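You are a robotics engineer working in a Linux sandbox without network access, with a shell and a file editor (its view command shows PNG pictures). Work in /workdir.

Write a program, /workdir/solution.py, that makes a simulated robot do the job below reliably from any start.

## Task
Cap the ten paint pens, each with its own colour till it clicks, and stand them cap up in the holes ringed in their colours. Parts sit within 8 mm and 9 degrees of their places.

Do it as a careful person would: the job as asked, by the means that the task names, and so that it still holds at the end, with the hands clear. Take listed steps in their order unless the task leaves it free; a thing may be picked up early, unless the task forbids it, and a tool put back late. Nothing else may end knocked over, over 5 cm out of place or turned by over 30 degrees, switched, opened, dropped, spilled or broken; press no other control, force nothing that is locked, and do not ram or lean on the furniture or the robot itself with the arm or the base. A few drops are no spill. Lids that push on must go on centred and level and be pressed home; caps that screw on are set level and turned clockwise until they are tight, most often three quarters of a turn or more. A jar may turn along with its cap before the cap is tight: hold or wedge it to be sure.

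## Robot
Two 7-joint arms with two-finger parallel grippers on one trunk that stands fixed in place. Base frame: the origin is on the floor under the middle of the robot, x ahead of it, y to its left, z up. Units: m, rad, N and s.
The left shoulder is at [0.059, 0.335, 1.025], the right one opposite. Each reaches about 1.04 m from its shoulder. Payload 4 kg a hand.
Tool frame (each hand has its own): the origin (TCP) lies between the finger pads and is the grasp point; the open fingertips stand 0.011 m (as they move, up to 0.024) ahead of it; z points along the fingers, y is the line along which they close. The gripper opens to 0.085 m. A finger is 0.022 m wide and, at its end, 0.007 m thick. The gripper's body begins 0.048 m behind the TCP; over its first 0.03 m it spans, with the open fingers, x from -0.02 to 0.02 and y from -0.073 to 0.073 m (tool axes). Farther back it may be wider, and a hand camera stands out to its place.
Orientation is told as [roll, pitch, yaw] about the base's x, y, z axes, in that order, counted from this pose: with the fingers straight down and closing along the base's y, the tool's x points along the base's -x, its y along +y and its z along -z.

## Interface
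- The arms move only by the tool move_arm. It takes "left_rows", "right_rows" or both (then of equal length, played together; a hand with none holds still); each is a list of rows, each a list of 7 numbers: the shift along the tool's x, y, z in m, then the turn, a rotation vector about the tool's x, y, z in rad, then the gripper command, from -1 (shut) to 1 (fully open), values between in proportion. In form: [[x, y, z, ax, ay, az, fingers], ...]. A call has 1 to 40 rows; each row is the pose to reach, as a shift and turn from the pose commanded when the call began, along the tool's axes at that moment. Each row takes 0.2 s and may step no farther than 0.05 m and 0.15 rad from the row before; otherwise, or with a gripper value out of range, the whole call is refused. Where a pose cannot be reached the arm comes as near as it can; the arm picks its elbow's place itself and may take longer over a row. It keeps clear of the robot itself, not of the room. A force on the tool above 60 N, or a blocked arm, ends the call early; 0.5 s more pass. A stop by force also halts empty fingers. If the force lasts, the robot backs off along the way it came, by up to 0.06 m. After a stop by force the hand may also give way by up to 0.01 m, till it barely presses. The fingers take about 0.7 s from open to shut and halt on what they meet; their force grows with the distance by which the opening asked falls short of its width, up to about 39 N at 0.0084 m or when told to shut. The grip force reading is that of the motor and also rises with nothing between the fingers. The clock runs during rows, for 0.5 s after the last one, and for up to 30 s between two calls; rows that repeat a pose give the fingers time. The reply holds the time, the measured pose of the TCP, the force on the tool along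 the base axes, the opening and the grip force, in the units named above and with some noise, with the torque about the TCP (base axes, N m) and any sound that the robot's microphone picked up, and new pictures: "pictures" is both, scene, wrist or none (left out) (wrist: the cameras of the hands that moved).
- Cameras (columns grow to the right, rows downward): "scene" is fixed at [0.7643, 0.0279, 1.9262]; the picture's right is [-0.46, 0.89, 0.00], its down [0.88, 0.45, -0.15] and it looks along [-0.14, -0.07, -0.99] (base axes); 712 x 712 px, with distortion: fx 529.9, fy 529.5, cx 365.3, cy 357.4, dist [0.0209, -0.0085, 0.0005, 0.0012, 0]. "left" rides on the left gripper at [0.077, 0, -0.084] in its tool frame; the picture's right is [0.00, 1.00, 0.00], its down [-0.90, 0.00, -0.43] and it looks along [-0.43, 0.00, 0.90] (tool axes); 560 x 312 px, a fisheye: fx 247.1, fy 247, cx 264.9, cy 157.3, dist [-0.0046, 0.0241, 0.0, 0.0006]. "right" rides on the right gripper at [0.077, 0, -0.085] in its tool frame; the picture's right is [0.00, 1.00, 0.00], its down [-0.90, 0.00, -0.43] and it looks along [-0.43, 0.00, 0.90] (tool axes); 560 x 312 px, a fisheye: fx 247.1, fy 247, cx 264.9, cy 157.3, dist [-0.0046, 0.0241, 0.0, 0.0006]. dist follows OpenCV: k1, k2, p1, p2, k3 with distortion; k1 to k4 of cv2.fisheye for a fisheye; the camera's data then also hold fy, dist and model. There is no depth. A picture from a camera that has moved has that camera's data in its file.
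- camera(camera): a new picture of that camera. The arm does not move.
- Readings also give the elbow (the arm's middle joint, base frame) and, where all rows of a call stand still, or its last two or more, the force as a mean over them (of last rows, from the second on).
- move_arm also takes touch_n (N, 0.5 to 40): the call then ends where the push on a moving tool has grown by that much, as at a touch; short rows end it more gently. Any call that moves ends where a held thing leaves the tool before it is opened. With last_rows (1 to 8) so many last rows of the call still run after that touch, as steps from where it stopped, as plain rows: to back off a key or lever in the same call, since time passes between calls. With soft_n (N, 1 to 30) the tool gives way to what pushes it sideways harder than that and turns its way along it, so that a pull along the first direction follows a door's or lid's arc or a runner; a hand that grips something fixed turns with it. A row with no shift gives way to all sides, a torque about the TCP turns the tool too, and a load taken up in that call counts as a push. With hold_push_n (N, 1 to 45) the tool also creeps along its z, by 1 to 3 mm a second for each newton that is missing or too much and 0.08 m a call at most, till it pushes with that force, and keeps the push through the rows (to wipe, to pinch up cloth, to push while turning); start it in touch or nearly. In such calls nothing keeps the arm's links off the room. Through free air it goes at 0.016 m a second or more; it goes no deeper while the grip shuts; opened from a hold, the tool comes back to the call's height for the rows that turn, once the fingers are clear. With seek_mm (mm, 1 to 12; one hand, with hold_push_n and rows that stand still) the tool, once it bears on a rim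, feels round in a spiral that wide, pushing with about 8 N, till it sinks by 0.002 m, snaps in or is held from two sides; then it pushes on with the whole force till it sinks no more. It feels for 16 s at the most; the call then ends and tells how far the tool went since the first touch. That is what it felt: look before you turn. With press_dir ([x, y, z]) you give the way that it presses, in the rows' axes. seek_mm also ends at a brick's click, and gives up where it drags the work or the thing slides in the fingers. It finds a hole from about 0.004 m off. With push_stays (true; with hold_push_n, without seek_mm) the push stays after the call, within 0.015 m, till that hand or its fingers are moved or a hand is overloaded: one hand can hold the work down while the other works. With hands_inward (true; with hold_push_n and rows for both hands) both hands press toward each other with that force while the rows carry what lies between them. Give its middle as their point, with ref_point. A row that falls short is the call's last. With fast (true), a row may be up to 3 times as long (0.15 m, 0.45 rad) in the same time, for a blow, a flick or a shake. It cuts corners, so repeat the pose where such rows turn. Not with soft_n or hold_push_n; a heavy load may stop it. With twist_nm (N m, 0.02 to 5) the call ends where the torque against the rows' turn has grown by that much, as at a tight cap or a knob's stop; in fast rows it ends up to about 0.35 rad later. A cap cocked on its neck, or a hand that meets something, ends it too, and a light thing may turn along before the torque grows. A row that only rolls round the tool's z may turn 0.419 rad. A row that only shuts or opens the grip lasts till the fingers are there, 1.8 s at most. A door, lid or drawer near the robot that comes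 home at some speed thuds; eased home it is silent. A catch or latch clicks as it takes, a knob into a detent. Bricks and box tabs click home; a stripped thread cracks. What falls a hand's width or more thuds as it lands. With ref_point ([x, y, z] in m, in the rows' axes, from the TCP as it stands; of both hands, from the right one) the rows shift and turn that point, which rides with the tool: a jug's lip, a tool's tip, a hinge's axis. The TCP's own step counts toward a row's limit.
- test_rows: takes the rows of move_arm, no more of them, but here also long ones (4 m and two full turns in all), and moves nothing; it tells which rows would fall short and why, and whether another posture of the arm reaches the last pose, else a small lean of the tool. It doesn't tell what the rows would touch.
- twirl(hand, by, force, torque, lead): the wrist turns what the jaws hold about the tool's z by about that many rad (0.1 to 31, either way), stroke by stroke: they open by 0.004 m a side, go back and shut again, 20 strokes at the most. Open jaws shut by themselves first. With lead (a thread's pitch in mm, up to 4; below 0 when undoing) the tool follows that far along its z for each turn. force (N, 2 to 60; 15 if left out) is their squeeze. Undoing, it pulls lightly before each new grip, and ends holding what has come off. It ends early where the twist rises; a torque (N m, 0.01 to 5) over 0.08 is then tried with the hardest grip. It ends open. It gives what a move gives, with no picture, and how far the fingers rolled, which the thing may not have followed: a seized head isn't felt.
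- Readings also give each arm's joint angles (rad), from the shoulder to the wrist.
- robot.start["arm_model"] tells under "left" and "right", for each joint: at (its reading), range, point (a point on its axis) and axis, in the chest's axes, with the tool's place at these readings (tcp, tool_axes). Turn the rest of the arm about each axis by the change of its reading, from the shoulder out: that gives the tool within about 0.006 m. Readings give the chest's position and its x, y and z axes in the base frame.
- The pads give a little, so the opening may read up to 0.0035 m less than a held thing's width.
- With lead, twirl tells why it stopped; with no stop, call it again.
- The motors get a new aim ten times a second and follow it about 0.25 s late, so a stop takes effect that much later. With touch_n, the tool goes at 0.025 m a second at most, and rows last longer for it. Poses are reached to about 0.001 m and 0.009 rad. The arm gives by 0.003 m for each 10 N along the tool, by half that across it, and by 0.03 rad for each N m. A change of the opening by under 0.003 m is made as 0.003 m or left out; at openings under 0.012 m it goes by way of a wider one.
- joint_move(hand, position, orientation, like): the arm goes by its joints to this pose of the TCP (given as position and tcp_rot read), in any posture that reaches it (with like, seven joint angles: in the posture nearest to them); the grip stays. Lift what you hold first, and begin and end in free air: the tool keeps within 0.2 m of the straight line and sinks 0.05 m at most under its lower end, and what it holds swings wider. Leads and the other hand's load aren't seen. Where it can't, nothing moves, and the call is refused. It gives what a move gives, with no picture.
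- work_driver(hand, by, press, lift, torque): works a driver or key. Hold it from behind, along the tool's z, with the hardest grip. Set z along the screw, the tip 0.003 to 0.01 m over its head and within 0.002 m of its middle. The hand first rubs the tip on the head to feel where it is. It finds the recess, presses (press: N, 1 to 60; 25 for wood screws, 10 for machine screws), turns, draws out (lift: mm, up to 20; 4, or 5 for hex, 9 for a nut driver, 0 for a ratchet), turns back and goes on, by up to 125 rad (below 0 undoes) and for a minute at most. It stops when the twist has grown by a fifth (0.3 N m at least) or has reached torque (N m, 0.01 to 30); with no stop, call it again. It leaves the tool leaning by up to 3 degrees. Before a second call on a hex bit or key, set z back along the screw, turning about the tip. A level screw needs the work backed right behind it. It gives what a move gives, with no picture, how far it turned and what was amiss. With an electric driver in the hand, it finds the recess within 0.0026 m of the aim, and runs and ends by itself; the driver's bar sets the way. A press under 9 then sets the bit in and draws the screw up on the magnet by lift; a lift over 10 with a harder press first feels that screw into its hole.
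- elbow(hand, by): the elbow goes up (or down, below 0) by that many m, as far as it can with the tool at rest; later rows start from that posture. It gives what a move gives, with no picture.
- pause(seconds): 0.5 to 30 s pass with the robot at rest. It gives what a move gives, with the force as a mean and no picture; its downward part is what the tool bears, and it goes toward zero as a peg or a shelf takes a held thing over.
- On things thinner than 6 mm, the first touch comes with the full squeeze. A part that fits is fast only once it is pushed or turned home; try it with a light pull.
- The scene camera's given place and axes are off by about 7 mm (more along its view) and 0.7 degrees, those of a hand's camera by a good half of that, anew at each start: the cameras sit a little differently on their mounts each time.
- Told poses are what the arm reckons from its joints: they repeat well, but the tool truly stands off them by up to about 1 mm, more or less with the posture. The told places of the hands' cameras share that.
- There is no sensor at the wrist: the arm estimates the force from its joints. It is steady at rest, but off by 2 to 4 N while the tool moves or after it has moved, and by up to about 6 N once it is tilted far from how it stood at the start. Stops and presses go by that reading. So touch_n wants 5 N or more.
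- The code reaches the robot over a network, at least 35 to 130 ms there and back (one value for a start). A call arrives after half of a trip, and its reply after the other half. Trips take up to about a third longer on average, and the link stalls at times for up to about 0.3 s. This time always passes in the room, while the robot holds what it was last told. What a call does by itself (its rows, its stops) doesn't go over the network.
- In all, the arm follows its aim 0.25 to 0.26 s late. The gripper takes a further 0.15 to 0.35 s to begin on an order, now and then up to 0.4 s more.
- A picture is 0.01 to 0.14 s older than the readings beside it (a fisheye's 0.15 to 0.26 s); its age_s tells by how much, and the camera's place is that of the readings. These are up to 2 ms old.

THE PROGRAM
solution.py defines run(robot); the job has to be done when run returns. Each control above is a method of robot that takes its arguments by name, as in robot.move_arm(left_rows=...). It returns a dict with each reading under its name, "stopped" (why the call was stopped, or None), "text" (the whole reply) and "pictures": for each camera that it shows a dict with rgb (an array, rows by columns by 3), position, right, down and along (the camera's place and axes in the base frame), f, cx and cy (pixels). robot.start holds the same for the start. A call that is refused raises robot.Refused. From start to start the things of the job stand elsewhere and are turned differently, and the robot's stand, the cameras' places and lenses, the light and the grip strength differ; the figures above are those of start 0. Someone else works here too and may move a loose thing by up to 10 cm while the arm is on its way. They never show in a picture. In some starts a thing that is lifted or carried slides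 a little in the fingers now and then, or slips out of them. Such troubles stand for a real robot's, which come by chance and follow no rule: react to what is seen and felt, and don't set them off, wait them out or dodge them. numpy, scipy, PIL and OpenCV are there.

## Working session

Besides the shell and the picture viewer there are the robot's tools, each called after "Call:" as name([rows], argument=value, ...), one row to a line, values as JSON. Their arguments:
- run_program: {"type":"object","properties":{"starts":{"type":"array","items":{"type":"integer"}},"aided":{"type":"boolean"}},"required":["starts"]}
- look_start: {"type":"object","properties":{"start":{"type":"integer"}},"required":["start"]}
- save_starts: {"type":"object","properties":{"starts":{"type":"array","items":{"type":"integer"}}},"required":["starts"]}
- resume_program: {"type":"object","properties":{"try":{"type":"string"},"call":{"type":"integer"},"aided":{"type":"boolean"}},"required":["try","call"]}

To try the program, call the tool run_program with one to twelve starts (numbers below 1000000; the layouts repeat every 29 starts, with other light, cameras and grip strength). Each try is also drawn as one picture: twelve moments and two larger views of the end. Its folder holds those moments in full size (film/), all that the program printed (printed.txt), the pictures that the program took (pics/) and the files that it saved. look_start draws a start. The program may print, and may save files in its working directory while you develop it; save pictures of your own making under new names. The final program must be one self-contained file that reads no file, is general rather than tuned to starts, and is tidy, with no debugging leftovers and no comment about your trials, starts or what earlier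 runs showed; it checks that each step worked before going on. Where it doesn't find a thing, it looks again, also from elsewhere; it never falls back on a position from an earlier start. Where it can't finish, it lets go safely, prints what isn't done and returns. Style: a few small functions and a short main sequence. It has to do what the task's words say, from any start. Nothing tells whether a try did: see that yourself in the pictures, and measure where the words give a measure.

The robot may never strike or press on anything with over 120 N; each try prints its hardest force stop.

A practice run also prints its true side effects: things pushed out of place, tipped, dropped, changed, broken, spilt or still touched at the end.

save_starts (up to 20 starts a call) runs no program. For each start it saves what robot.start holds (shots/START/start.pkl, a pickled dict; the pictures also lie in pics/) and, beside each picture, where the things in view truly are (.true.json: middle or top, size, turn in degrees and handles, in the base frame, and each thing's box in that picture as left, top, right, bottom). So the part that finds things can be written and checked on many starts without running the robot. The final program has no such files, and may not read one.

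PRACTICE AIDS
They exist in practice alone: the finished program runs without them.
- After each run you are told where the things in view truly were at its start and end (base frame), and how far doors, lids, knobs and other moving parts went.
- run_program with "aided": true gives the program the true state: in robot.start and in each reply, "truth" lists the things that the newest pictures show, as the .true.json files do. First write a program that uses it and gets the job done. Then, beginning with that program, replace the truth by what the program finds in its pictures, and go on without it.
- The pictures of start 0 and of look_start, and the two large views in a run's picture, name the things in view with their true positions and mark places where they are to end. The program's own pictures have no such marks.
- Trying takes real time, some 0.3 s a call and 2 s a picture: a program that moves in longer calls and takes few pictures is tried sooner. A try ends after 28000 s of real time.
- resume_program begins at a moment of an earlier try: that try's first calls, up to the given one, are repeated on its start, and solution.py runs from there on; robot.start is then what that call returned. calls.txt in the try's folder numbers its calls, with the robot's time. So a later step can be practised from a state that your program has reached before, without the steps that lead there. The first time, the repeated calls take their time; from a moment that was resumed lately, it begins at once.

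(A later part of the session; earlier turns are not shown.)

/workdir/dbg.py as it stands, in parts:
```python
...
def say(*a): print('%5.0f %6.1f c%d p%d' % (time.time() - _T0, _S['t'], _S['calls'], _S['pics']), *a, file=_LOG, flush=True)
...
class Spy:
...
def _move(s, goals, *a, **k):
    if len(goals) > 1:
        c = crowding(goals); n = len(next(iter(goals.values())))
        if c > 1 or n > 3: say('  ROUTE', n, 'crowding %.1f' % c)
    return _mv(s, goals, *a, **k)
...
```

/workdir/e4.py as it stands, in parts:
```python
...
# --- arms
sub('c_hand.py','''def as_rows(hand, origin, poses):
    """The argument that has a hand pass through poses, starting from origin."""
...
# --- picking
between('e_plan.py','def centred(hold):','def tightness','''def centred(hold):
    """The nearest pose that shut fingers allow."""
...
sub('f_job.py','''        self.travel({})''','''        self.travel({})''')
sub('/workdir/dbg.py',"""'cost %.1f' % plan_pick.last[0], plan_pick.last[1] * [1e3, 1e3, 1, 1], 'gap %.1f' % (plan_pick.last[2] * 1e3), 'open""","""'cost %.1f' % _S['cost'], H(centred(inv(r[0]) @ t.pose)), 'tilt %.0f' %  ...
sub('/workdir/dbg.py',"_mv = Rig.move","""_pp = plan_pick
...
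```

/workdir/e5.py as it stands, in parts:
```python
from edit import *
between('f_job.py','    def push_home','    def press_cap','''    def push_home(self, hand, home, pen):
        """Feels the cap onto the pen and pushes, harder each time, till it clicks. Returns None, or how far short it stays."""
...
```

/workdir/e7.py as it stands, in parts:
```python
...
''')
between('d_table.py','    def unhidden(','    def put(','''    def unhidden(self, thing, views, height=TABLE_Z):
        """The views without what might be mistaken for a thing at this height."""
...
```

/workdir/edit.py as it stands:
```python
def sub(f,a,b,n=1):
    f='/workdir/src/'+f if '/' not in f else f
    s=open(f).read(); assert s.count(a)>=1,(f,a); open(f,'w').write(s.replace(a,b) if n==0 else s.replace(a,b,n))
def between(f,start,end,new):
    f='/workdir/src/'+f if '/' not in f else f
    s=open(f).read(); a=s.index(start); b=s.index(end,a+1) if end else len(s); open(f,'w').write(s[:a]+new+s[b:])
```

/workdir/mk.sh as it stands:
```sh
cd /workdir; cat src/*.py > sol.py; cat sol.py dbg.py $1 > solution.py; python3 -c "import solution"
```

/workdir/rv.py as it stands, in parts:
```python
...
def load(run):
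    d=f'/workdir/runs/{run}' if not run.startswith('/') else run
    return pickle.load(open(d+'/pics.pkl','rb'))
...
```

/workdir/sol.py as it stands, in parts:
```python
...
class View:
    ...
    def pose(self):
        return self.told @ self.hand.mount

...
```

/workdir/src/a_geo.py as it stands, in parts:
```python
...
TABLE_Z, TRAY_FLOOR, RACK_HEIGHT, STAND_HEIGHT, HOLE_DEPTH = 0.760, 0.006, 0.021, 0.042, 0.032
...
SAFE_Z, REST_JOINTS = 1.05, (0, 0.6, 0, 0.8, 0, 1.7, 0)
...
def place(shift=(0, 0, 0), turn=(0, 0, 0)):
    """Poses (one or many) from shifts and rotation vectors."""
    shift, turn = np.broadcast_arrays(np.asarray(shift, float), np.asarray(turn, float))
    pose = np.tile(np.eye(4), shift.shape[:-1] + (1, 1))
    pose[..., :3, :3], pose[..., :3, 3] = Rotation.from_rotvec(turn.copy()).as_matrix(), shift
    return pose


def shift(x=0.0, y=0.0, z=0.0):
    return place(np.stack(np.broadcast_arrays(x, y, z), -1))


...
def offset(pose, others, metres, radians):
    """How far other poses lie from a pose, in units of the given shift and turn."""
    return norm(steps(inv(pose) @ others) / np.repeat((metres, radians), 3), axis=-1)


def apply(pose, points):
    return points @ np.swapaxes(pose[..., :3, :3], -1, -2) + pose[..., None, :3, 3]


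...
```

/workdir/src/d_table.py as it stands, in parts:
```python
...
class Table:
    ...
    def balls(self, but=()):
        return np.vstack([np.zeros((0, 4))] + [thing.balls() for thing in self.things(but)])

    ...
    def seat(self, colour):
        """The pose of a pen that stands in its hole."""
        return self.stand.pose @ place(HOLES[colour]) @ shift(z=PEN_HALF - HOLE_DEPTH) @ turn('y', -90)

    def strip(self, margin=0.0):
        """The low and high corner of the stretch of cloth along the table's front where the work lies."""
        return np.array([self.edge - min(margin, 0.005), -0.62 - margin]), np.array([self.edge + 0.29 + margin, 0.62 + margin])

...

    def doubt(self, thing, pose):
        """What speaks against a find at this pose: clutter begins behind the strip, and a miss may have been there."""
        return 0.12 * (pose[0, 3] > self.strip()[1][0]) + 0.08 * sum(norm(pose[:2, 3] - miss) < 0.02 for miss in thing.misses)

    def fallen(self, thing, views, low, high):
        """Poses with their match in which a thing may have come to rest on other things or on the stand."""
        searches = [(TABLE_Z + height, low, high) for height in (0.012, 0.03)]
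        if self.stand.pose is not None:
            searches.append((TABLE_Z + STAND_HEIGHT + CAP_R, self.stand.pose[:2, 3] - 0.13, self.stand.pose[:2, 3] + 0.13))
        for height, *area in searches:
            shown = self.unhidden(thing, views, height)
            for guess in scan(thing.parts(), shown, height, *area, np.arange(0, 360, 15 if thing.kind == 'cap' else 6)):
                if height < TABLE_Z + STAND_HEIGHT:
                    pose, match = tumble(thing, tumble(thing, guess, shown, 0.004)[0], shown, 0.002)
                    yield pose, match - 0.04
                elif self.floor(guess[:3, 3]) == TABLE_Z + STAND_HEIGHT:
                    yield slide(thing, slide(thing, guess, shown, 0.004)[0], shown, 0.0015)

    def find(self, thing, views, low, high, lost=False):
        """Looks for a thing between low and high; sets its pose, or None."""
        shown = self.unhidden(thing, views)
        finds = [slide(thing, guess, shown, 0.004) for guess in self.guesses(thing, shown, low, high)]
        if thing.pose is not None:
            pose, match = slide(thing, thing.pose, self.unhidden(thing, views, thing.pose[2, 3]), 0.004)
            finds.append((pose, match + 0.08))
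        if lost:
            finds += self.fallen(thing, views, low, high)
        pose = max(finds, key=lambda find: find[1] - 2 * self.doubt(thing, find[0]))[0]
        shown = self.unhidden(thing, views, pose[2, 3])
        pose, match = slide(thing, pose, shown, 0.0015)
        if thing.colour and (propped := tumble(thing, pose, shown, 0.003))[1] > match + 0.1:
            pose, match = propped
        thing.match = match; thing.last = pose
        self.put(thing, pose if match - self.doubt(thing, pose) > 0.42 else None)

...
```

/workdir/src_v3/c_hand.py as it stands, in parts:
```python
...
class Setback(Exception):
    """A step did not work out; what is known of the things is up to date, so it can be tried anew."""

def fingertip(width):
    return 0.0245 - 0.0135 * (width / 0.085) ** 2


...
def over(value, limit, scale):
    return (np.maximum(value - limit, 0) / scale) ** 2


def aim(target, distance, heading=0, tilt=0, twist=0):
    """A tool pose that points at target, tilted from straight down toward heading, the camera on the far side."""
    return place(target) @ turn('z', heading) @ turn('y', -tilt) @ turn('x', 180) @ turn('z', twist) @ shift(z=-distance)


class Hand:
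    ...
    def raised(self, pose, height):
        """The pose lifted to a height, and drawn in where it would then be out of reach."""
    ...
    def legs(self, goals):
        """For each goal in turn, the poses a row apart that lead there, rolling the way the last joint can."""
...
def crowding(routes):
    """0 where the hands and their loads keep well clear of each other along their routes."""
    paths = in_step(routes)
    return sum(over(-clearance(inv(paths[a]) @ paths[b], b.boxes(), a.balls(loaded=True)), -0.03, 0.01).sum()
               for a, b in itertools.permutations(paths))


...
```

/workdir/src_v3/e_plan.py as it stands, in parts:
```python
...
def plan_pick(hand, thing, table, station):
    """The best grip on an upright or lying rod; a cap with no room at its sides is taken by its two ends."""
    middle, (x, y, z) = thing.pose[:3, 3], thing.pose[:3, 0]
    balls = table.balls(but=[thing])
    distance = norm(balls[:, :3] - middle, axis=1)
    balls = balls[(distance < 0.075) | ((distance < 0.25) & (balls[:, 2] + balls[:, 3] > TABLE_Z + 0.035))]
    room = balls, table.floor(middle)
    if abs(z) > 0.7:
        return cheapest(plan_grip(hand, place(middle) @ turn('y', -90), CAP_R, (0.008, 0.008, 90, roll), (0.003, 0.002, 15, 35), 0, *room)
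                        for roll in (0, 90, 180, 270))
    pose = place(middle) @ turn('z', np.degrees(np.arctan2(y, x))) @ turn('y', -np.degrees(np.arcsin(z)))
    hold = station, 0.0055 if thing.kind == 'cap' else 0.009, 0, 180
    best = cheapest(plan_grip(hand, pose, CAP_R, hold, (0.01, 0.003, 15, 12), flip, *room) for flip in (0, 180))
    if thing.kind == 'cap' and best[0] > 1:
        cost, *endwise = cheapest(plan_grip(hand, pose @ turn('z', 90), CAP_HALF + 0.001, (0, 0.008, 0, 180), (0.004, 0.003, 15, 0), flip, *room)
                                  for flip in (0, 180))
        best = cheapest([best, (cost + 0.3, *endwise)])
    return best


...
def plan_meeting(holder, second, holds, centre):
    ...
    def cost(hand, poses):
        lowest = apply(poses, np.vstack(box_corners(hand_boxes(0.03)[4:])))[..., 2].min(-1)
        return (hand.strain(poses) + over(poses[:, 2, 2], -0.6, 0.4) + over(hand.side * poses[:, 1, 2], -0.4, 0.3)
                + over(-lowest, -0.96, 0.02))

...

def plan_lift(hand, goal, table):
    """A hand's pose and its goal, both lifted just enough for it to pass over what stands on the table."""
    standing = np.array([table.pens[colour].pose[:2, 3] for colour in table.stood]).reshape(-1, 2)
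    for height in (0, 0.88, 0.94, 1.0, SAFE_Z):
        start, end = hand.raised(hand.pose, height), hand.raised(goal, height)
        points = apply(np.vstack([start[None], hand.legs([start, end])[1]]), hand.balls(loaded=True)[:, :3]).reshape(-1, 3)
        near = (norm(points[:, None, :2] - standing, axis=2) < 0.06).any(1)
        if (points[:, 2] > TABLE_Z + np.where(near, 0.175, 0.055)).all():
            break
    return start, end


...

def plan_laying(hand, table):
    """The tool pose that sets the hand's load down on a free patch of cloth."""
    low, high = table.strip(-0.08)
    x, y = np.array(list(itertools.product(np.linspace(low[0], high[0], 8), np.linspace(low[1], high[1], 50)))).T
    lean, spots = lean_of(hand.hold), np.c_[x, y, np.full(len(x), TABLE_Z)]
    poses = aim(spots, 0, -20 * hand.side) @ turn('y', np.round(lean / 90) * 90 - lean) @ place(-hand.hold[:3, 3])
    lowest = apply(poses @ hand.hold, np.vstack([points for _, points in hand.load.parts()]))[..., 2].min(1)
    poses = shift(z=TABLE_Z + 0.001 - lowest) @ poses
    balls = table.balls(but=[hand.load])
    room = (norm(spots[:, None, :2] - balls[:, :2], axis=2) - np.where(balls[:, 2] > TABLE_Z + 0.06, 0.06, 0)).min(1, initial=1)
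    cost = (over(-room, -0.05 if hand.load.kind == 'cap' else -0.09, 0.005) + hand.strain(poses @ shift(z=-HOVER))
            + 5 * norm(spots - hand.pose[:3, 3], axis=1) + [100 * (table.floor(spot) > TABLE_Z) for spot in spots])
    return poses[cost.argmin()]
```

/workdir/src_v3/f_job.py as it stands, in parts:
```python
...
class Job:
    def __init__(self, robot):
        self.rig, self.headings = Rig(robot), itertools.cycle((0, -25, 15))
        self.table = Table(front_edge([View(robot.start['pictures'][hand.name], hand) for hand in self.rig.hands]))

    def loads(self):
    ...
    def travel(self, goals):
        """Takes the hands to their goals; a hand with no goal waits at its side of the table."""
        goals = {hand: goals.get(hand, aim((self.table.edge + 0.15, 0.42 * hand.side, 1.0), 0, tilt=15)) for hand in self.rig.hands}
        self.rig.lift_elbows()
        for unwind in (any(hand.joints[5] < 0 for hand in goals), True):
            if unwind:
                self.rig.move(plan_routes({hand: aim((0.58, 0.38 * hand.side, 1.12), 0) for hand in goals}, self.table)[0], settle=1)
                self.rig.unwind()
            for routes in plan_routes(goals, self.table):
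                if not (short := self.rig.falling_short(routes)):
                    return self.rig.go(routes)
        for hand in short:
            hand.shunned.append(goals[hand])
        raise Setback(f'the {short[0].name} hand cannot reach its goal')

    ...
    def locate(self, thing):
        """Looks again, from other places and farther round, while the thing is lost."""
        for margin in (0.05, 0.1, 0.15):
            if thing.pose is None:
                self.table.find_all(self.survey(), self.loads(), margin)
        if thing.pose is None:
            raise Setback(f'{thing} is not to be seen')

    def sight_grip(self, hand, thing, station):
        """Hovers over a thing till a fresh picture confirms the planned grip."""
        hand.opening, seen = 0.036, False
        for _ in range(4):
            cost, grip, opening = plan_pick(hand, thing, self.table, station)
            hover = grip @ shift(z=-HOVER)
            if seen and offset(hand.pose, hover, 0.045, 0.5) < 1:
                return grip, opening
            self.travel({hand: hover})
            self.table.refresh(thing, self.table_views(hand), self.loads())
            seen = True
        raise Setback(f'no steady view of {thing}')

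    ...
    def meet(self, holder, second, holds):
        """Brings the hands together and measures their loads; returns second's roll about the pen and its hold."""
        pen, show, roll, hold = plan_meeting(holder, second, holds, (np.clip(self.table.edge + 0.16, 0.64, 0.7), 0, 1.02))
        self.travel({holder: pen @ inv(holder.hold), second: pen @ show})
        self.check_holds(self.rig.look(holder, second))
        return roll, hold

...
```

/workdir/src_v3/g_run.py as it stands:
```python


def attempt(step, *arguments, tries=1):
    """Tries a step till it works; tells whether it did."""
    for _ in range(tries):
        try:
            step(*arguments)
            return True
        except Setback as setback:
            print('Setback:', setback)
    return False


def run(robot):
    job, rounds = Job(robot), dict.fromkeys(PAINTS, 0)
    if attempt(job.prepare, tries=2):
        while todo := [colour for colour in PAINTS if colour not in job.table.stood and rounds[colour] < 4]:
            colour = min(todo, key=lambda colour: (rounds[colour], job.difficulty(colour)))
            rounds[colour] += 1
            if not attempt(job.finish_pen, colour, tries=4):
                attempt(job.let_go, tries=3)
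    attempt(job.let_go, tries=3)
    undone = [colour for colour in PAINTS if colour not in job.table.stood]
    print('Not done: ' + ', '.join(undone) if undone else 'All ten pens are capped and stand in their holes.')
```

```bash
cd /workdir && cat > e8.py <<'E'
from edit import *
between('d_table.py','    def doubt(','    def fallen(','''    def doubt(self, thing, pose):
        """What speaks against a find at this pose: the clutter behind the strip, earlier misses, a ring or another thing there."""
        doubt = 0.12 * (pose[0, 3] > self.strip()[1][0]) + 0.08 * sum(norm(pose[:2, 3] - miss) < 0.02 for miss in thing.misses)
        if thing.colour:
            others, own = self.balls(but=[thing, self.stand, *self.trays]), replace(thing, pose=pose).balls()
            doubt += 0.3 * (norm(others[:, None, :3] - own[:, :3], axis=2) < 0.008).any()
            if self.stand.pose is not None:
                doubt += 0.2 * (norm(pose[:2, 3] - self.seat(thing.colour)[:2, 3]) < 0.018)
        return doubt

''')
sub('d_table.py','yield pose, match - 0.04','yield pose, match - 0.03')
sub('d_table.py','0.003))[1] > match + 0.1:','0.003))[1] > match + (0.03 if lost else 0.1):')
sub('c_hand.py','''def fingertip(width):''','''class Hindrance(Setback):
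    """A setback that trying anew will not mend until other pens are out of the way."""


def fingertip(width):''')
sub('f_job.py',"raise Setback(f'{thing} is not to be seen')","raise Hindrance(f'{thing} is not to be seen')")
sub('f_job.py','''            if seen and offset(hand.pose, hover, 0.045, 0.5) < 1:
''','''            if cost > self.tolerance:
                raise Hindrance(f'there is no room to grip {thing}')
            if seen and offset(hand.pose, hover, 0.045, 0.5) < 1:
''')
sub('f_job.py','''itertools.cycle((0, -25, 15))
''','''itertools.cycle((0, -25, 15))
        self.tolerance = np.inf  # the highest cost at which a grip is tried
''')
sub('f_job.py','''        goals = {hand: goals.get(hand, aim((self.table.edge + 0.15, 0.42 * hand.side, 1.0), 0, tilt=15)) for hand in self.rig.hands}
''','''        waits = {hand: aim((self.table.edge + 0.17, 0.42 * hand.side, 0.9 if hand.load else 1.0), 0, tilt=15) for hand in self.rig.hands}
        goals = waits | goals
''')
sub('f_job.py','np.clip(self.table.edge + 0.16, 0.64, 0.7)','np.clip(self.table.edge + 0.18, 0.64, 0.73)')
sub('g_run.py','''            print('Setback:', setback)
''','''            print('Setback:', setback)
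            if isinstance(setback, Hindrance):
                break
''')
sub('g_run.py','''            rounds[colour] += 1
''','''            rounds[colour] += 1
            job.tolerance = 12 * rounds[colour] ** 2
''')
sub('e_plan.py','''over(-lowest, -0.96, 0.02))''','''over(-lowest, -0.96, 0.02) + bool(hand.load) * over(centre[0] - poses[:, 0, 3], 0.04, 0.05))''')
between('e_plan.py','def plan_lift(','def plan_laying(','''def inward(hand, pose, table):
    """The pose, moved away from the table's edge if the hand would carry its load near it."""
    return shift(x=max(table.edge + 0.15 - (pose @ hand.hold)[0, 3], 0)) @ pose if hand.load else pose


def plan_lift(hand, goal, table):
    """A route to goal that is just high enough to pass over what stands on the table."""
    standing = np.array([table.pens[colour].pose[:2, 3] for colour in table.stood]).reshape(-1, 2)
    for height in (0, 0.88, 0.94, 1.0, SAFE_Z):
        start, end = hand.raised(hand.pose, height), hand.raised(goal, height)
        route = [start, inward(hand, start, table) if norm(start[:2, 3] - end[:2, 3]) > 0.1 else start, end]
        points = apply(np.vstack([start[None], *hand.legs(route)[1:]]), hand.balls(loaded=True)[:, :3]).reshape(-1, 3)
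        near = (norm(points[:, None, :2] - standing, axis=2) < 0.06).any(1)
        if (points[:, 2] > TABLE_Z + np.where(near, 0.175, 0.055)).all():
            break
    return [*route, goal]


def plan_routes(goals, table):
    """Routes for both hands that keep them off the table's things and off each other, the best first."""
    plans = [{hand: plan_lift(hand, goal, table) for hand, goal in goals.items()}]
    for apart in (0.06, 0.12, 0.2):
        plans.append({})
        for hand, goal in goals.items():
            start, end = (hand.raised(pose, SAFE_Z) for pose in (hand.pose, goal))
            plans[-1][hand] = [start, *(shift(y=apart * hand.side) @ pose for pose in (start, end)), end, goal]
    costs = [2 * k + crowding(routes) for k, routes in enumerate(plans)]
    return [plans[k] for k in np.argsort(costs) if costs[k] < min(costs) + 7]


''')
sub('e_plan.py','''            + 5 * norm(spots - hand.pose[:3, 3], axis=1) + [''','''            + over(table.edge - x, -0.15, 0.05) + 5 * norm(spots - hand.pose[:3, 3], axis=1) + [''')
sub('e_plan.py','0.0055 if thing.kind','0.006 if thing.kind')
sub('/workdir/dbg.py','if c > 1 or n > 3','if c > 1 or n > 4')
E
python3 e8.py && bash mk.sh && export OMP_NUM_THREADS=1 && (time python3 mock.py 3 | tail -5; grep -c . log.txt; grep "MOCK range\|SETBACK\|Traceback" log.txt | head; grep "meet cost" log.txt | awk '{print $7}' | tr '\n' ' ')
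```

```text
All ten pens are capped and stand in their holes.
523
1.2 0.4 1.3 0.6 0.0 0.1 0.1 0.4 0.1 0.5 0.1 0.2 0.9 0.5 1.0 0.6 0.1 0.4 1.2 0.1 
real	1m27.856s
user	1m26.662s
sys	0m1.196s
```

```bash
cd /workdir && export OMP_NUM_THREADS=1 && time python3 ev_drop.py 4 6 7
```

```text
XX   4 green  cap z 0.768 tilt  90 n 0.35 [-10  -5  17] | n 0.41 [-3 -4 15] | n 0.38 [-4 -4 15]
XX   4 pink   pen z 0.773 tilt  90 Y 0.66 [-1  1  8] | Y 0.66 [-1  0  3] | Y 0.71 [-1  0  3]
XX   7 red    cap z 0.781 tilt  68 n 0.18 [118 179  29] | n 0.23 [-8  0  5] | n 0.00 [ 48 625   5]
20 of 23
real	4m4.826s
user	7m25.020s
sys	0m11.074s
```

```bash
cd /workdir && cat > probe4.py <<'E'

_R = np.random.default_rng()
_move_arm = Spy.move_arm
def _inject(s, **k):
    j = _S['job']
    for h in j.rig.hands:
        key = h.name + '_rows'
        if h.load and key in k and 9 <= len(k[key]) <= 34 and 'touch_n' not in k and _S.get('tag') != 'push_home' and _S.setdefault('n', 0) < 3:
            rows = np.array(k[key])
            if norm(rows[-1, :3]) > 0.12 and _R.random() < (0.12 if h.load.kind == 'cap' else 0.03):
                i = _R.integers(0, len(rows) - 5); rows[i:i + 4, 6] = (h.width + 0.016) / 0.0425 - 1; k[key] = rows.tolist(); _S['n'] += 1
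                say('INJECT', h.load.colour, h.load.kind, 'near', (h.pose @ place(rows[i + 2, :3]))[:3, 3] * 1e3, 'edge', j.table.edge * 1e3)
                for q in k: k[q] = k[q] + k[q][-1:] * 4
                break
    return _move_arm(s, **k)
Spy.move_arm = _inject
E
bash mk.sh probe4.py
```

```text
(no output)
```

Call:
run_program(starts=[47,51,52,57,30,34,35,36,39,40,42,44], aided=true)

```text
start 47: the program ran to its end; ended at 1565 s after 869 calls; force stops 0; side effects: none; picture: runs/016_start47/film.png
truly, at the start (base frame, m): pen stand middle [0.639, -0.036, 0.781], turned 58.0 degrees; red paint pen middle [0.651, 0.215, 0.781], turned -87.0 degrees; orange paint pen middle [0.642, -0.301, 0.781], turned -100.0 degrees; yellow paint pen middle [0.648, 0.283, 0.781], turned -87.0 degrees; green paint pen middle [0.655, 0.147, 0.781], turned -87.0 degrees; teal paint pen middle [0.631, -0.368, 0.781], turned -100.0 degrees; blue paint pen middle [0.637, -0.334, 0.781], turned -100.0 degrees; purple paint pen middle [0.649, 0.249, 0.781], turned -87.0 degrees; pink paint pen middle [0.648, -0.267, 0.781], turned -100.0 degrees; brown paint pen middle [0.625, -0.401, 0.781], turned -100.0 degrees; black paint pen middle [0.653, 0.181, 0.781], turned -87.0 degrees; red pen cap middle [0.684, -0.453, 0.786], turned 75.0 degrees; orange pen cap middle [0.537, -0.205, 0.768], turned -71.0 degrees; yellow pen cap middle [0.708, 0.366, 0.774], turned -110.0 degrees; green pen cap middle [0.62, -0.483, 0.774], turned 60.0 degrees; teal pen cap middle [0.584, 0.319, 0.786], turned -87.0 degrees
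truly, at the end (base frame, m): 
Setback: the green cap slipped from the right hand
Setback: the right hand did not get to its goal (stopped in row 7 (right hand): the arm was blocked (hand on the other arm); the commanded pose is now the measured one)
Setback: the right hand did not get to its goal (out of reach)
Setback: the left hand did not get to its goal (out of reach)
Setback: the pink cap did not click; it stopped -23 mm short
Setback: the pink cap did not click; it stopped -19 mm short
Setback: the red cap slipped from the right hand
Setback: the red cap was missed
Setback: the red cap was missed
Setback: the red cap was missed
Setback: no steady view of the brown cap
Setback: no steady view of the brown cap
Setback: the blue capped pen slipped from the left hand
Setback: the green cap did not click; it stopped 31 mm short
Setback: the right hand did not get to its goal (out of reach)
Setback: the left hand did not get to its goal (out of reach)
Setback: the right hand did not get to its goal (out of reach)
Setback: the right hand did not get to its goal (out of reach)
Setback: the left hand did not get to its goal (out of reach)
Setback: the right hand did not get to its goal (stopped in row 7 (right hand): the arm was blocked (hand on the other arm); the commanded pose is now the measured one)
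Setback: the right hand did not get to its goal (out of reach)
Setback: the left hand did not get to its goal (out of reach)
Setback: the right hand did not get to its goal (out of reach)
Setback: the left hand did not get to its goal (out of reach)
Setback: the right hand did not get to its goal (out of reach)
Setback: the left hand did not get to its goal (out of reach)
Not done: green

start 51: the program ran to its end; ended at 1170 s after 626 calls; force stops 0; side effects: none; picture: runs/016_start51/film.png
truly, at the start (base frame, m): pen stand middle [0.647, 0.048, 0.783], turned -173.0 degrees; red paint pen middle [0.604, 0.297, 0.781], turned -87.0 degrees; orange paint pen middle [0.623, -0.221, 0.781], turned -90.0 degrees; yellow paint pen middle [0.601, 0.365, 0.781], turned -87.0 degrees; green paint pen middle [0.607, 0.23, 0.781], turned -87.0 degrees; teal paint pen middle [0.623, -0.289, 0.781], turned -90.0 degrees; blue paint pen middle [0.623, -0.255, 0.781], turned -90.0 degrees; purple paint pen middle [0.602, 0.331, 0.781], turned -87.0 degrees; pink paint pen middle [0.623, -0.187, 0.781], turned -90.0 degrees; brown paint pen middle [0.623, -0.323, 0.781], turned -90.0 degrees; black paint pen middle [0.605, 0.263, 0.781], turned -87.0 degrees; red pen cap middle [0.613, -0.155, 0.768], turned 88.0 degrees; orange pen cap middle [0.576, -0.412, 0.774], turned -95.0 degrees; yellow pen cap middle [0.62, 0.398, 0.774], turned 133.0 degrees; green pen cap middle [0.518, -0.251, 0.768], turned -1.0 degrees; teal pen cap middle [0.564, 0.156, 0.768], turned 68.0 degrees
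truly, at the end (base frame, m): pen stand middle [0.647, 0.048, 0.783], turned -173.0 degrees; red paint pen middle [0.729, 0.035, 0.837], turned -145.0 degrees; orange paint pen middle [0.684, 0.029, 0.836], turned -124.0 degrees; yellow paint pen middle [0.639, 0.023, 0.835], turned -176.0 degrees; green paint pen middle [0.593, 0.018, 0.835], turned -94.0 degrees; teal paint pen middle [0.547, 0.014, 0.834], turned -90.0 degrees; blue paint pen middle [0.747, 0.082, 0.837], turned -36.0 degrees; purple paint pen middle [0.701, 0.077, 0.836], turned -135.0 degrees; pink paint pen middle [0.655, 0.071, 0.836], turned -56.0 degrees; brown paint pen middle [0.609, 0.067, 0.835], turned -122.0 degrees; black paint pen middle [0.564, 0.061, 0.834], turned -11.0 degrees; red pen cap middle [0.729, 0.035, 0.887], turned -41.0 degrees; orange pen cap middle [0.683, 0.029, 0.887], turned -61.0 degrees; yellow pen cap middle [0.638, 0.023, 0.886], turned 38.0 degrees; green pen cap middle [0.592, 0.018, 0.886], turned 69.0 degrees; teal pen cap middle [0.546, 0.014, 0.885], turned 7.0 degrees
Setback: the blue cap slipped from the left hand
Setback: the black cap did not click; it stopped 31 mm short
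Setback: the green cap slipped from the right hand
Setback: no steady view of the yellow cap
Setback: no steady view of the yellow cap
Setback: no steady view of the yellow cap
All ten pens are capped and stand in their holes.

start 52: the simulator could not run this start; take another

start 57: the program ran to its end; ended at 1109 s after 608 calls; force stops 0; side effects: none; picture: runs/016_start57/film.png
truly, at the start (base frame, m): pen stand middle [0.695, -0.008, 0.781], turned -61.0 degrees; red paint pen middle [0.7, 0.252, 0.781], turned -89.0 degrees; orange paint pen middle [0.673, -0.221, 0.781], turned -90.0 degrees; yellow paint pen middle [0.699, 0.32, 0.781], turned -89.0 degrees; green paint pen middle [0.702, 0.184, 0.781], turned -89.0 degrees; teal paint pen middle [0.673, -0.289, 0.781], turned -90.0 degrees; blue paint pen middle [0.673, -0.255, 0.781], turned -90.0 degrees; purple paint pen middle [0.699, 0.286, 0.781], turned -89.0 degrees; pink paint pen middle [0.673, -0.187, 0.781], turned -90.0 degrees; brown paint pen middle [0.673, -0.323, 0.781], turned -90.0 degrees; black paint pen middle [0.701, 0.218, 0.781], turned -89.0 degrees; red pen cap middle [0.639, -0.358, 0.774], turned -154.0 degrees; orange pen cap middle [0.708, -0.354, 0.774], turned -174.0 degrees; yellow pen cap middle [0.664, 0.362, 0.774], turned -151.0 degrees; green pen cap middle [0.745, -0.384, 0.774], turned 154.0 degrees; teal pen cap middle [0.646, 0.53, 0.768], turned -81.0 degrees
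truly, at the end (base frame, m): pen stand middle [0.695, -0.008, 0.781], turned -61.0 degrees; red paint pen middle [0.676, 0.075, 0.834], turned -153.0 degrees; orange paint pen middle [0.699, 0.034, 0.834], turned -108.0 degrees; yellow paint pen middle [0.721, -0.006, 0.834], turned -148.0 degrees; green paint pen middle [0.744, -0.047, 0.834], turned -75.0 degrees; teal paint pen middle [0.766, -0.088, 0.834], turned -45.0 degrees; blue paint pen middle [0.625, 0.071, 0.834], turned 19.0 degrees; purple paint pen middle [0.647, 0.031, 0.834], turned -132.0 degrees; pink paint pen middle [0.67, -0.011, 0.834], turned 3.0 degrees; brown paint pen middle [0.692, -0.049, 0.834], turned 3.0 degrees; black paint pen middle [0.715, -0.09, 0.834], turned -31.0 degrees; red pen cap middle [0.676, 0.075, 0.885], turned -74.0 degrees; orange pen cap middle [0.699, 0.034, 0.885], turned -175.0 degrees; yellow pen cap middle [0.721, -0.006, 0.885], turned 61.0 degrees; green pen cap middle [0.744, -0.047, 0.885], turned -169.0 degrees; teal pen cap middle [0.766, -0.088, 0.885], turned -152.0 degrees
Setback: the green pen slipped from the left hand
Setback: the green cap slipped from the right hand
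Setback: the green pen slipped from the left hand
All ten pens are capped and stand in their holes.

start 30: the program ran to its end; ended at 1412 s after 825 calls; force stops 0; side effects: none; picture: runs/016_start30/film.png
truly, at the start (base frame, m): pen stand middle [0.643, -0.064, 0.781], turned -93.0 degrees; red paint pen middle [0.584, 0.174, 0.781], turned -91.0 degrees; orange paint pen middle [0.573, -0.271, 0.781], turned -90.0 degrees; yellow paint pen middle [0.586, 0.242, 0.781], turned -91.0 degrees; green paint pen middle [0.583, 0.106, 0.781], turned -91.0 degrees; teal paint pen middle [0.573, -0.339, 0.781], turned -90.0 degrees; blue paint pen middle [0.573, -0.305, 0.781], turned -90.0 degrees; purple paint pen middle [0.585, 0.208, 0.781], turned -91.0 degrees; pink paint pen middle [0.573, -0.237, 0.781], turned -90.0 degrees; brown paint pen middle [0.573, -0.373, 0.781], turned -90.0 degrees; black paint pen middle [0.583, 0.14, 0.781], turned -91.0 degrees; red pen cap middle [0.711, -0.443, 0.768], turned 147.0 degrees; orange pen cap middle [0.471, -0.417, 0.768], turned 1.0 degrees; yellow pen cap middle [0.473, 0.255, 0.768], turned -5.0 degrees; green pen cap middle [0.676, -0.296, 0.768], turned 178.0 degrees; teal pen cap middle [0.636, 0.31, 0.774], turned 124.0 degrees
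truly, at the end (base frame, m): pen stand middle [0.643, -0.064, 0.781], turned -93.0 degrees; red paint pen middle [0.672, 0.015, 0.834], turned -124.0 degrees; orange paint pen middle [0.668, -0.029, 0.834], turned -100.0 degrees; yellow paint pen middle [0.666, -0.076, 0.834], turned -43.0 degrees; green paint pen middle [0.664, -0.122, 0.834], turned -130.0 degrees; teal paint pen middle [0.661, -0.168, 0.841], turned 131.0 degrees; blue paint pen middle [0.627, 0.039, 0.834], turned 42.0 degrees; purple paint pen middle [0.653, 0.539, 0.767], turned 70.0 degrees; pink paint pen middle [0.621, -0.051, 0.834], turned -163.0 degrees; brown paint pen middle [0.619, -0.099, 0.834], turned 48.0 degrees; black paint pen middle [0.616, -0.143, 0.834], turned -50.0 degrees; red pen cap middle [0.672, 0.015, 0.885], turned 142.0 degrees; orange pen cap middle [0.668, -0.029, 0.885], turned -175.0 degrees; yellow pen cap middle [0.666, -0.076, 0.885], turned -129.0 degrees; green pen cap middle [0.664, -0.122, 0.885], turned -40.0 degrees; teal pen cap middle [0.661, -0.168, 0.79], turned 51.0 degrees
Setback: the pink cap slipped from the left hand
Setback: the pink pen slipped from the right hand
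Setback: no steady view of the purple cap
Setback: no steady view of the purple cap
Setback: no steady view of the purple cap
Setback: no steady view of the purple cap
Setback: the teal capped pen slipped from the left hand
Setback: the teal capped pen slipped from the right hand
Setback: the teal capped pen missed its hole
Setback: no steady view of the purple cap
Setback: no steady view of the purple cap
Setback: no steady view of the purple cap
Setback: no steady view of the purple cap
Setback: no steady view of the purple cap
Setback: no steady view of the purple cap
Setback: no steady view of the purple cap
Setback: no steady view of the purple cap
Setback: no steady view of the purple cap
Setback: no steady view of the purple cap
Setback: no steady view of the purple cap
Setback: no steady view of the purple cap
Not done: purple

start 34: the simulator could not run this start; take another

start 35: the simulator could not run this start; take another

start 36: the program ran to its end; ended at 1143 s after 594 calls; force stops 0; side effects: none; picture: runs/016_start36/film.png
truly, at the start (base frame, m): pen stand middle [0.697, -0.04, 0.781], turned 99.0 degrees; red paint pen middle [0.623, 0.205, 0.781], turned -90.0 degrees; orange paint pen middle [0.623, -0.271, 0.781], turned -90.0 degrees; yellow paint pen middle [0.623, 0.273, 0.781], turned -90.0 degrees; green paint pen middle [0.623, 0.137, 0.781], turned -90.0 degrees; teal paint pen middle [0.623, -0.339, 0.781], turned -90.0 degrees; blue paint pen middle [0.623, -0.305, 0.781], turned -90.0 degrees; purple paint pen middle [0.623, 0.239, 0.781], turned -90.0 degrees; pink paint pen middle [0.623, -0.237, 0.781], turned -90.0 degrees; brown paint pen middle [0.623, -0.373, 0.781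], turned -90.0 degrees; black paint pen middle [0.623, 0.171, 0.781], turned -90.0 degrees; red pen cap middle [0.512, -0.304, 0.768], turned 176.0 degrees; orange pen cap middle [0.751, -0.488, 0.768], turned -20.0 degrees; yellow pen cap middle [0.642, 0.353, 0.775], turned -47.0 degrees; green pen cap middle [0.525, -0.377, 0.768], turned -3.0 degrees; teal pen cap middle [0.524, 0.151, 0.768], turned 5.0 degrees
truly, at the end (base frame, m): pen stand middle [0.697, -0.04, 0.781], turned 99.0 degrees; red paint pen middle [0.687, -0.124, 0.834], turned -154.0 degrees; orange paint pen middle [0.679, -0.079, 0.834], turned -146.0 degrees; yellow paint pen middle [0.672, -0.033, 0.834], turned -33.0 degrees; green paint pen middle [0.665, 0.014, 0.834], turned -123.0 degrees; teal paint pen middle [0.659, 0.058, 0.834], turned -8.0 degrees; blue paint pen middle [0.736, -0.139, 0.834], turned -3.0 degrees; purple paint pen middle [0.729, -0.094, 0.834], turned -122.0 degrees; pink paint pen middle [0.721, -0.049, 0.834], turned 7.0 degrees; brown paint pen middle [0.715, -0.003, 0.834], turned -49.0 degrees; black paint pen middle [0.707, 0.042, 0.834], turned -24.0 degrees; red pen cap middle [0.687, -0.124, 0.885], turned 49.0 degrees; orange pen cap middle [0.679, -0.079, 0.885], turned -85.0 degrees; yellow pen cap middle [0.672, -0.033, 0.885], turned -126.0 degrees; green pen cap middle [0.665, 0.014, 0.885], turned 149.0 degrees; teal pen cap middle [0.659, 0.058, 0.885], turned -69.0 degrees
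Setback: the purple cap slipped from the right hand
Setback: the purple cap slipped from the left hand
Setback: the orange capped pen missed its hole
Setback: the orange capped pen missed its hole
All ten pens are capped and stand in their holes.

start 39: the program ran to its end; ended at 992 s after 555 calls; force stops 0; side effects: none; picture: runs/016_start39/film.png
truly, at the start (base frame, m): pen stand middle [0.785, 0.046, 0.781], turned -94.0 degrees; red paint pen middle [0.723, 0.305, 0.781], turned -90.0 degrees; orange paint pen middle [0.742, -0.174, 0.781], turned -85.0 degrees; yellow paint pen middle [0.723, 0.373, 0.781], turned -90.0 degrees; green paint pen middle [0.723, 0.237, 0.781], turned -90.0 degrees; teal paint pen middle [0.747, -0.242, 0.781], turned -85.0 degrees; blue paint pen middle [0.744, -0.208, 0.781], turned -85.0 degrees; purple paint pen middle [0.723, 0.339, 0.781], turned -90.0 degrees; pink paint pen middle [0.739, -0.141, 0.781], turned -85.0 degrees; brown paint pen middle [0.75, -0.276, 0.781], turned -85.0 degrees; black paint pen middle [0.723, 0.271, 0.781], turned -90.0 degrees; red pen cap middle [0.65, -0.287, 0.768], turned 6.0 degrees; orange pen cap middle [0.803, -0.315, 0.774], turned 33.0 degrees; yellow pen cap middle [0.602, 0.338, 0.768], turned -176.0 degrees; green pen cap middle [0.626, -0.382, 0.768], turned 176.0 degrees; teal pen cap middle [0.626, 0.51, 0.768], turned 33.0 degrees
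truly, at the end (base frame, m): pen stand middle [0.785, 0.046, 0.781], turned -94.0 degrees; red paint pen middle [0.814, 0.124, 0.834], turned -162.0 degrees; orange paint pen middle [0.809, 0.079, 0.834], turned -129.0 degrees; yellow paint pen middle [0.807, 0.032, 0.834], turned -150.0 degrees; green paint pen middle [0.805, -0.013, 0.834], turned -152.0 degrees; teal paint pen middle [0.801, -0.06, 0.834], turned -8.0 degrees; blue paint pen middle [0.769, 0.149, 0.834], turned -12.0 degrees; purple paint pen middle [0.766, 0.105, 0.834], turned -155.0 degrees; pink paint pen middle [0.763, 0.059, 0.834], turned 4.0 degrees; brown paint pen middle [0.76, 0.013, 0.834], turned -43.0 degrees; black paint pen middle [0.756, -0.032, 0.834], turned -37.0 degrees; red pen cap middle [0.814, 0.124, 0.885], turned 148.0 degrees; orange pen cap middle [0.809, 0.079, 0.885], turned 115.0 degrees; yellow pen cap middle [0.807, 0.032, 0.885], turned -77.0 degrees; green pen cap middle [0.805, -0.013, 0.885], turned 115.0 degrees; teal pen cap middle [0.801, -0.06, 0.885], turned 65.0 degrees
Setback: the black cap slipped from the left hand
All ten pens are capped and stand in their holes.

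start 40: the program ran to its end; ended at 1055 s after 551 calls; force stops 0; side effects: none; picture: runs/016_start40/film.png
truly, at the start (base frame, m): pen stand middle [0.649, 0.156, 0.782], turned 162.0 degrees; red paint pen middle [0.623, 0.355, 0.781], turned -90.0 degrees; orange paint pen middle [0.608, -0.123, 0.781], turned -78.0 degrees; yellow paint pen middle [0.623, 0.423, 0.781], turned -90.0 degrees; green paint pen middle [0.623, 0.287, 0.781], turned -90.0 degrees; teal paint pen middle [0.622, -0.19, 0.781], turned -78.0 degrees; blue paint pen middle [0.615, -0.156, 0.781], turned -78.0 degrees; purple paint pen middle [0.623, 0.389, 0.781], turned -90.0 degrees; pink paint pen middle [0.601, -0.09, 0.781], turned -78.0 degrees; brown paint pen middle [0.629, -0.223, 0.781], turned -78.0 degrees; black paint pen middle [0.623, 0.321, 0.781], turned -90.0 degrees; red pen cap middle [0.572, -0.314, 0.774], turned 17.0 degrees; orange pen cap middle [0.678, -0.29, 0.786], turned -78.0 degrees; yellow pen cap middle [0.743, 0.447, 0.768], turned 163.0 degrees; green pen cap middle [0.605, -0.432, 0.768], turned 10.0 degrees; teal pen cap middle [0.561, 0.504, 0.774], turned -104.0 degrees
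truly, at the end (base frame, m): pen stand middle [0.649, 0.156, 0.783], turned 162.0 degrees; red paint pen middle [0.718, 0.11, 0.836], turned -148.0 degrees; orange paint pen middle [0.674, 0.123, 0.836], turned -112.0 degrees; yellow paint pen middle [0.63, 0.137, 0.835], turned 160.0 degrees; green paint pen middle [0.587, 0.152, 0.835], turned -120.0 degrees; teal paint pen middle [0.543, 0.166, 0.834], turned -6.0 degrees; blue paint pen middle [0.753, 0.146, 0.837], turned 19.0 degrees; purple paint pen middle [0.71, 0.161, 0.836], turned -150.0 degrees; pink paint pen middle [0.667, 0.175, 0.836], turned 24.0 degrees; brown paint pen middle [0.623, 0.188, 0.835], turned -90.0 degrees; black paint pen middle [0.579, 0.203, 0.835], turned 35.0 degrees; red pen cap middle [0.718, 0.11, 0.887], turned 151.0 degrees; orange pen cap middle [0.673, 0.123, 0.887], turned -15.0 degrees; yellow pen cap middle [0.63, 0.137, 0.886], turned 29.0 degrees; green pen cap middle [0.586, 0.152, 0.885], turned 152.0 degrees; teal pen cap middle [0.542, 0.166, 0.885], turned -98.0 degrees
Setback: the purple cap slipped from the right hand
Setback: the blue cap slipped from the left hand
All ten pens are capped and stand in their holes.

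start 42: the program ran to its end; ended at 1439 s after 798 calls; force stops 0; side effects: none; picture: runs/016_start42/film.png
truly, at the start (base frame, m): pen stand middle [0.627, 0.112, 0.781], turned -79.0 degrees; red paint pen middle [0.573, 0.355, 0.781], turned -90.0 degrees; orange paint pen middle [0.599, -0.131, 0.781], turned -97.0 degrees; yellow paint pen middle [0.573, 0.423, 0.781], turned -90.0 degrees; green paint pen middle [0.573, 0.287, 0.781], turned -90.0 degrees; teal paint pen middle [0.591, -0.199, 0.781], turned -97.0 degrees; blue paint pen middle [0.595, -0.165, 0.781], turned -97.0 degrees; purple paint pen middle [0.573, 0.389, 0.781], turned -90.0 degrees; pink paint pen middle [0.603, -0.098, 0.781], turned -97.0 degrees; brown paint pen middle [0.587, -0.233, 0.781], turned -97.0 degrees; black paint pen middle [0.573, 0.321, 0.781], turned -90.0 degrees; red pen cap middle [0.507, -0.261, 0.774], turned -7.0 degrees; orange pen cap middle [0.612, -0.312, 0.786], turned -97.0 degrees; yellow pen cap middle [0.468, 0.329, 0.768], turned -11.0 degrees; green pen cap middle [0.585, -0.272, 0.786], turned -97.0 degrees; teal pen cap middle [0.684, 0.289, 0.768], turned 144.0 degrees
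truly, at the end (base frame, m): pen stand middle [0.628, 0.112, 0.781], turned -79.0 degrees; red paint pen middle [0.635, 0.195, 0.834], turned 158.0 degrees; orange paint pen middle [0.644, 0.151, 0.834], turned -155.0 degrees; yellow paint pen middle [0.517, -0.01, 0.768], turned -110.0 degrees; green paint pen middle [0.662, 0.061, 0.834], turned -157.0 degrees; teal paint pen middle [0.671, 0.016, 0.834], turned 13.0 degrees; blue paint pen middle [0.584, 0.208, 0.834], turned -68.0 degrees; purple paint pen middle [0.594, 0.164, 0.834], turned -125.0 degrees; pink paint pen middle [0.603, 0.119, 0.834], turned 17.0 degrees; brown paint pen middle [0.613, 0.074, 0.834], turned -170.0 degrees; black paint pen middle [0.621, 0.029, 0.834], turned 32.0 degrees; red pen cap middle [0.635, 0.195, 0.885], turned 116.0 degrees; orange pen cap middle [0.644, 0.151, 0.885], turned -85.0 degrees; yellow pen cap middle [0.613, -0.429, 0.78], turned -15.0 degrees; green pen cap middle [0.662, 0.061, 0.885], turned -83.0 degrees; teal pen cap middle [0.671, 0.016, 0.885], turned 119.0 degrees
Setback: the black cap slipped from the left hand
Setback: the yellow cap slipped from the left hand
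Setback: the yellow cap was missed
Setback: the yellow cap did not click; it stopped 27 mm short
Setback: the yellow cap did not click; it stopped 30 mm short
Setback: the red cap slipped from the right hand
Setback: the right hand did not get to its goal (out of reach)
Setback: the left hand did not get to its goal (out of reach)
Setback: the right hand did not get to its goal (out of reach)
Setback: the left hand did not get to its goal (out of reach)
Setback: the right hand did not get to its goal (out of reach)
Setback: the right hand did not get to its goal (out of reach)
Setback: the left hand did not get to its goal (out of reach)
Setback: the right hand did not get to its goal (out of reach)
Setback: the left hand did not get to its goal (out of reach)
Setback: the right hand did not get to its goal (stopped in row 7 (right hand): the arm was blocked (hand on the other arm); the commanded pose is now the measured one)
Setback: the right hand did not get to its goal (stopped in row 7 (right hand): the arm was blocked (hand on the other arm); the commanded pose is now the measured one)
Setback: the right hand did not get to its goal (out of reach)
Setback: the left hand did not get to its goal (out of reach)
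Setback: the left hand cannot reach its goal
Not done: yellow

start 44: the simulator could not run this start; take another
```

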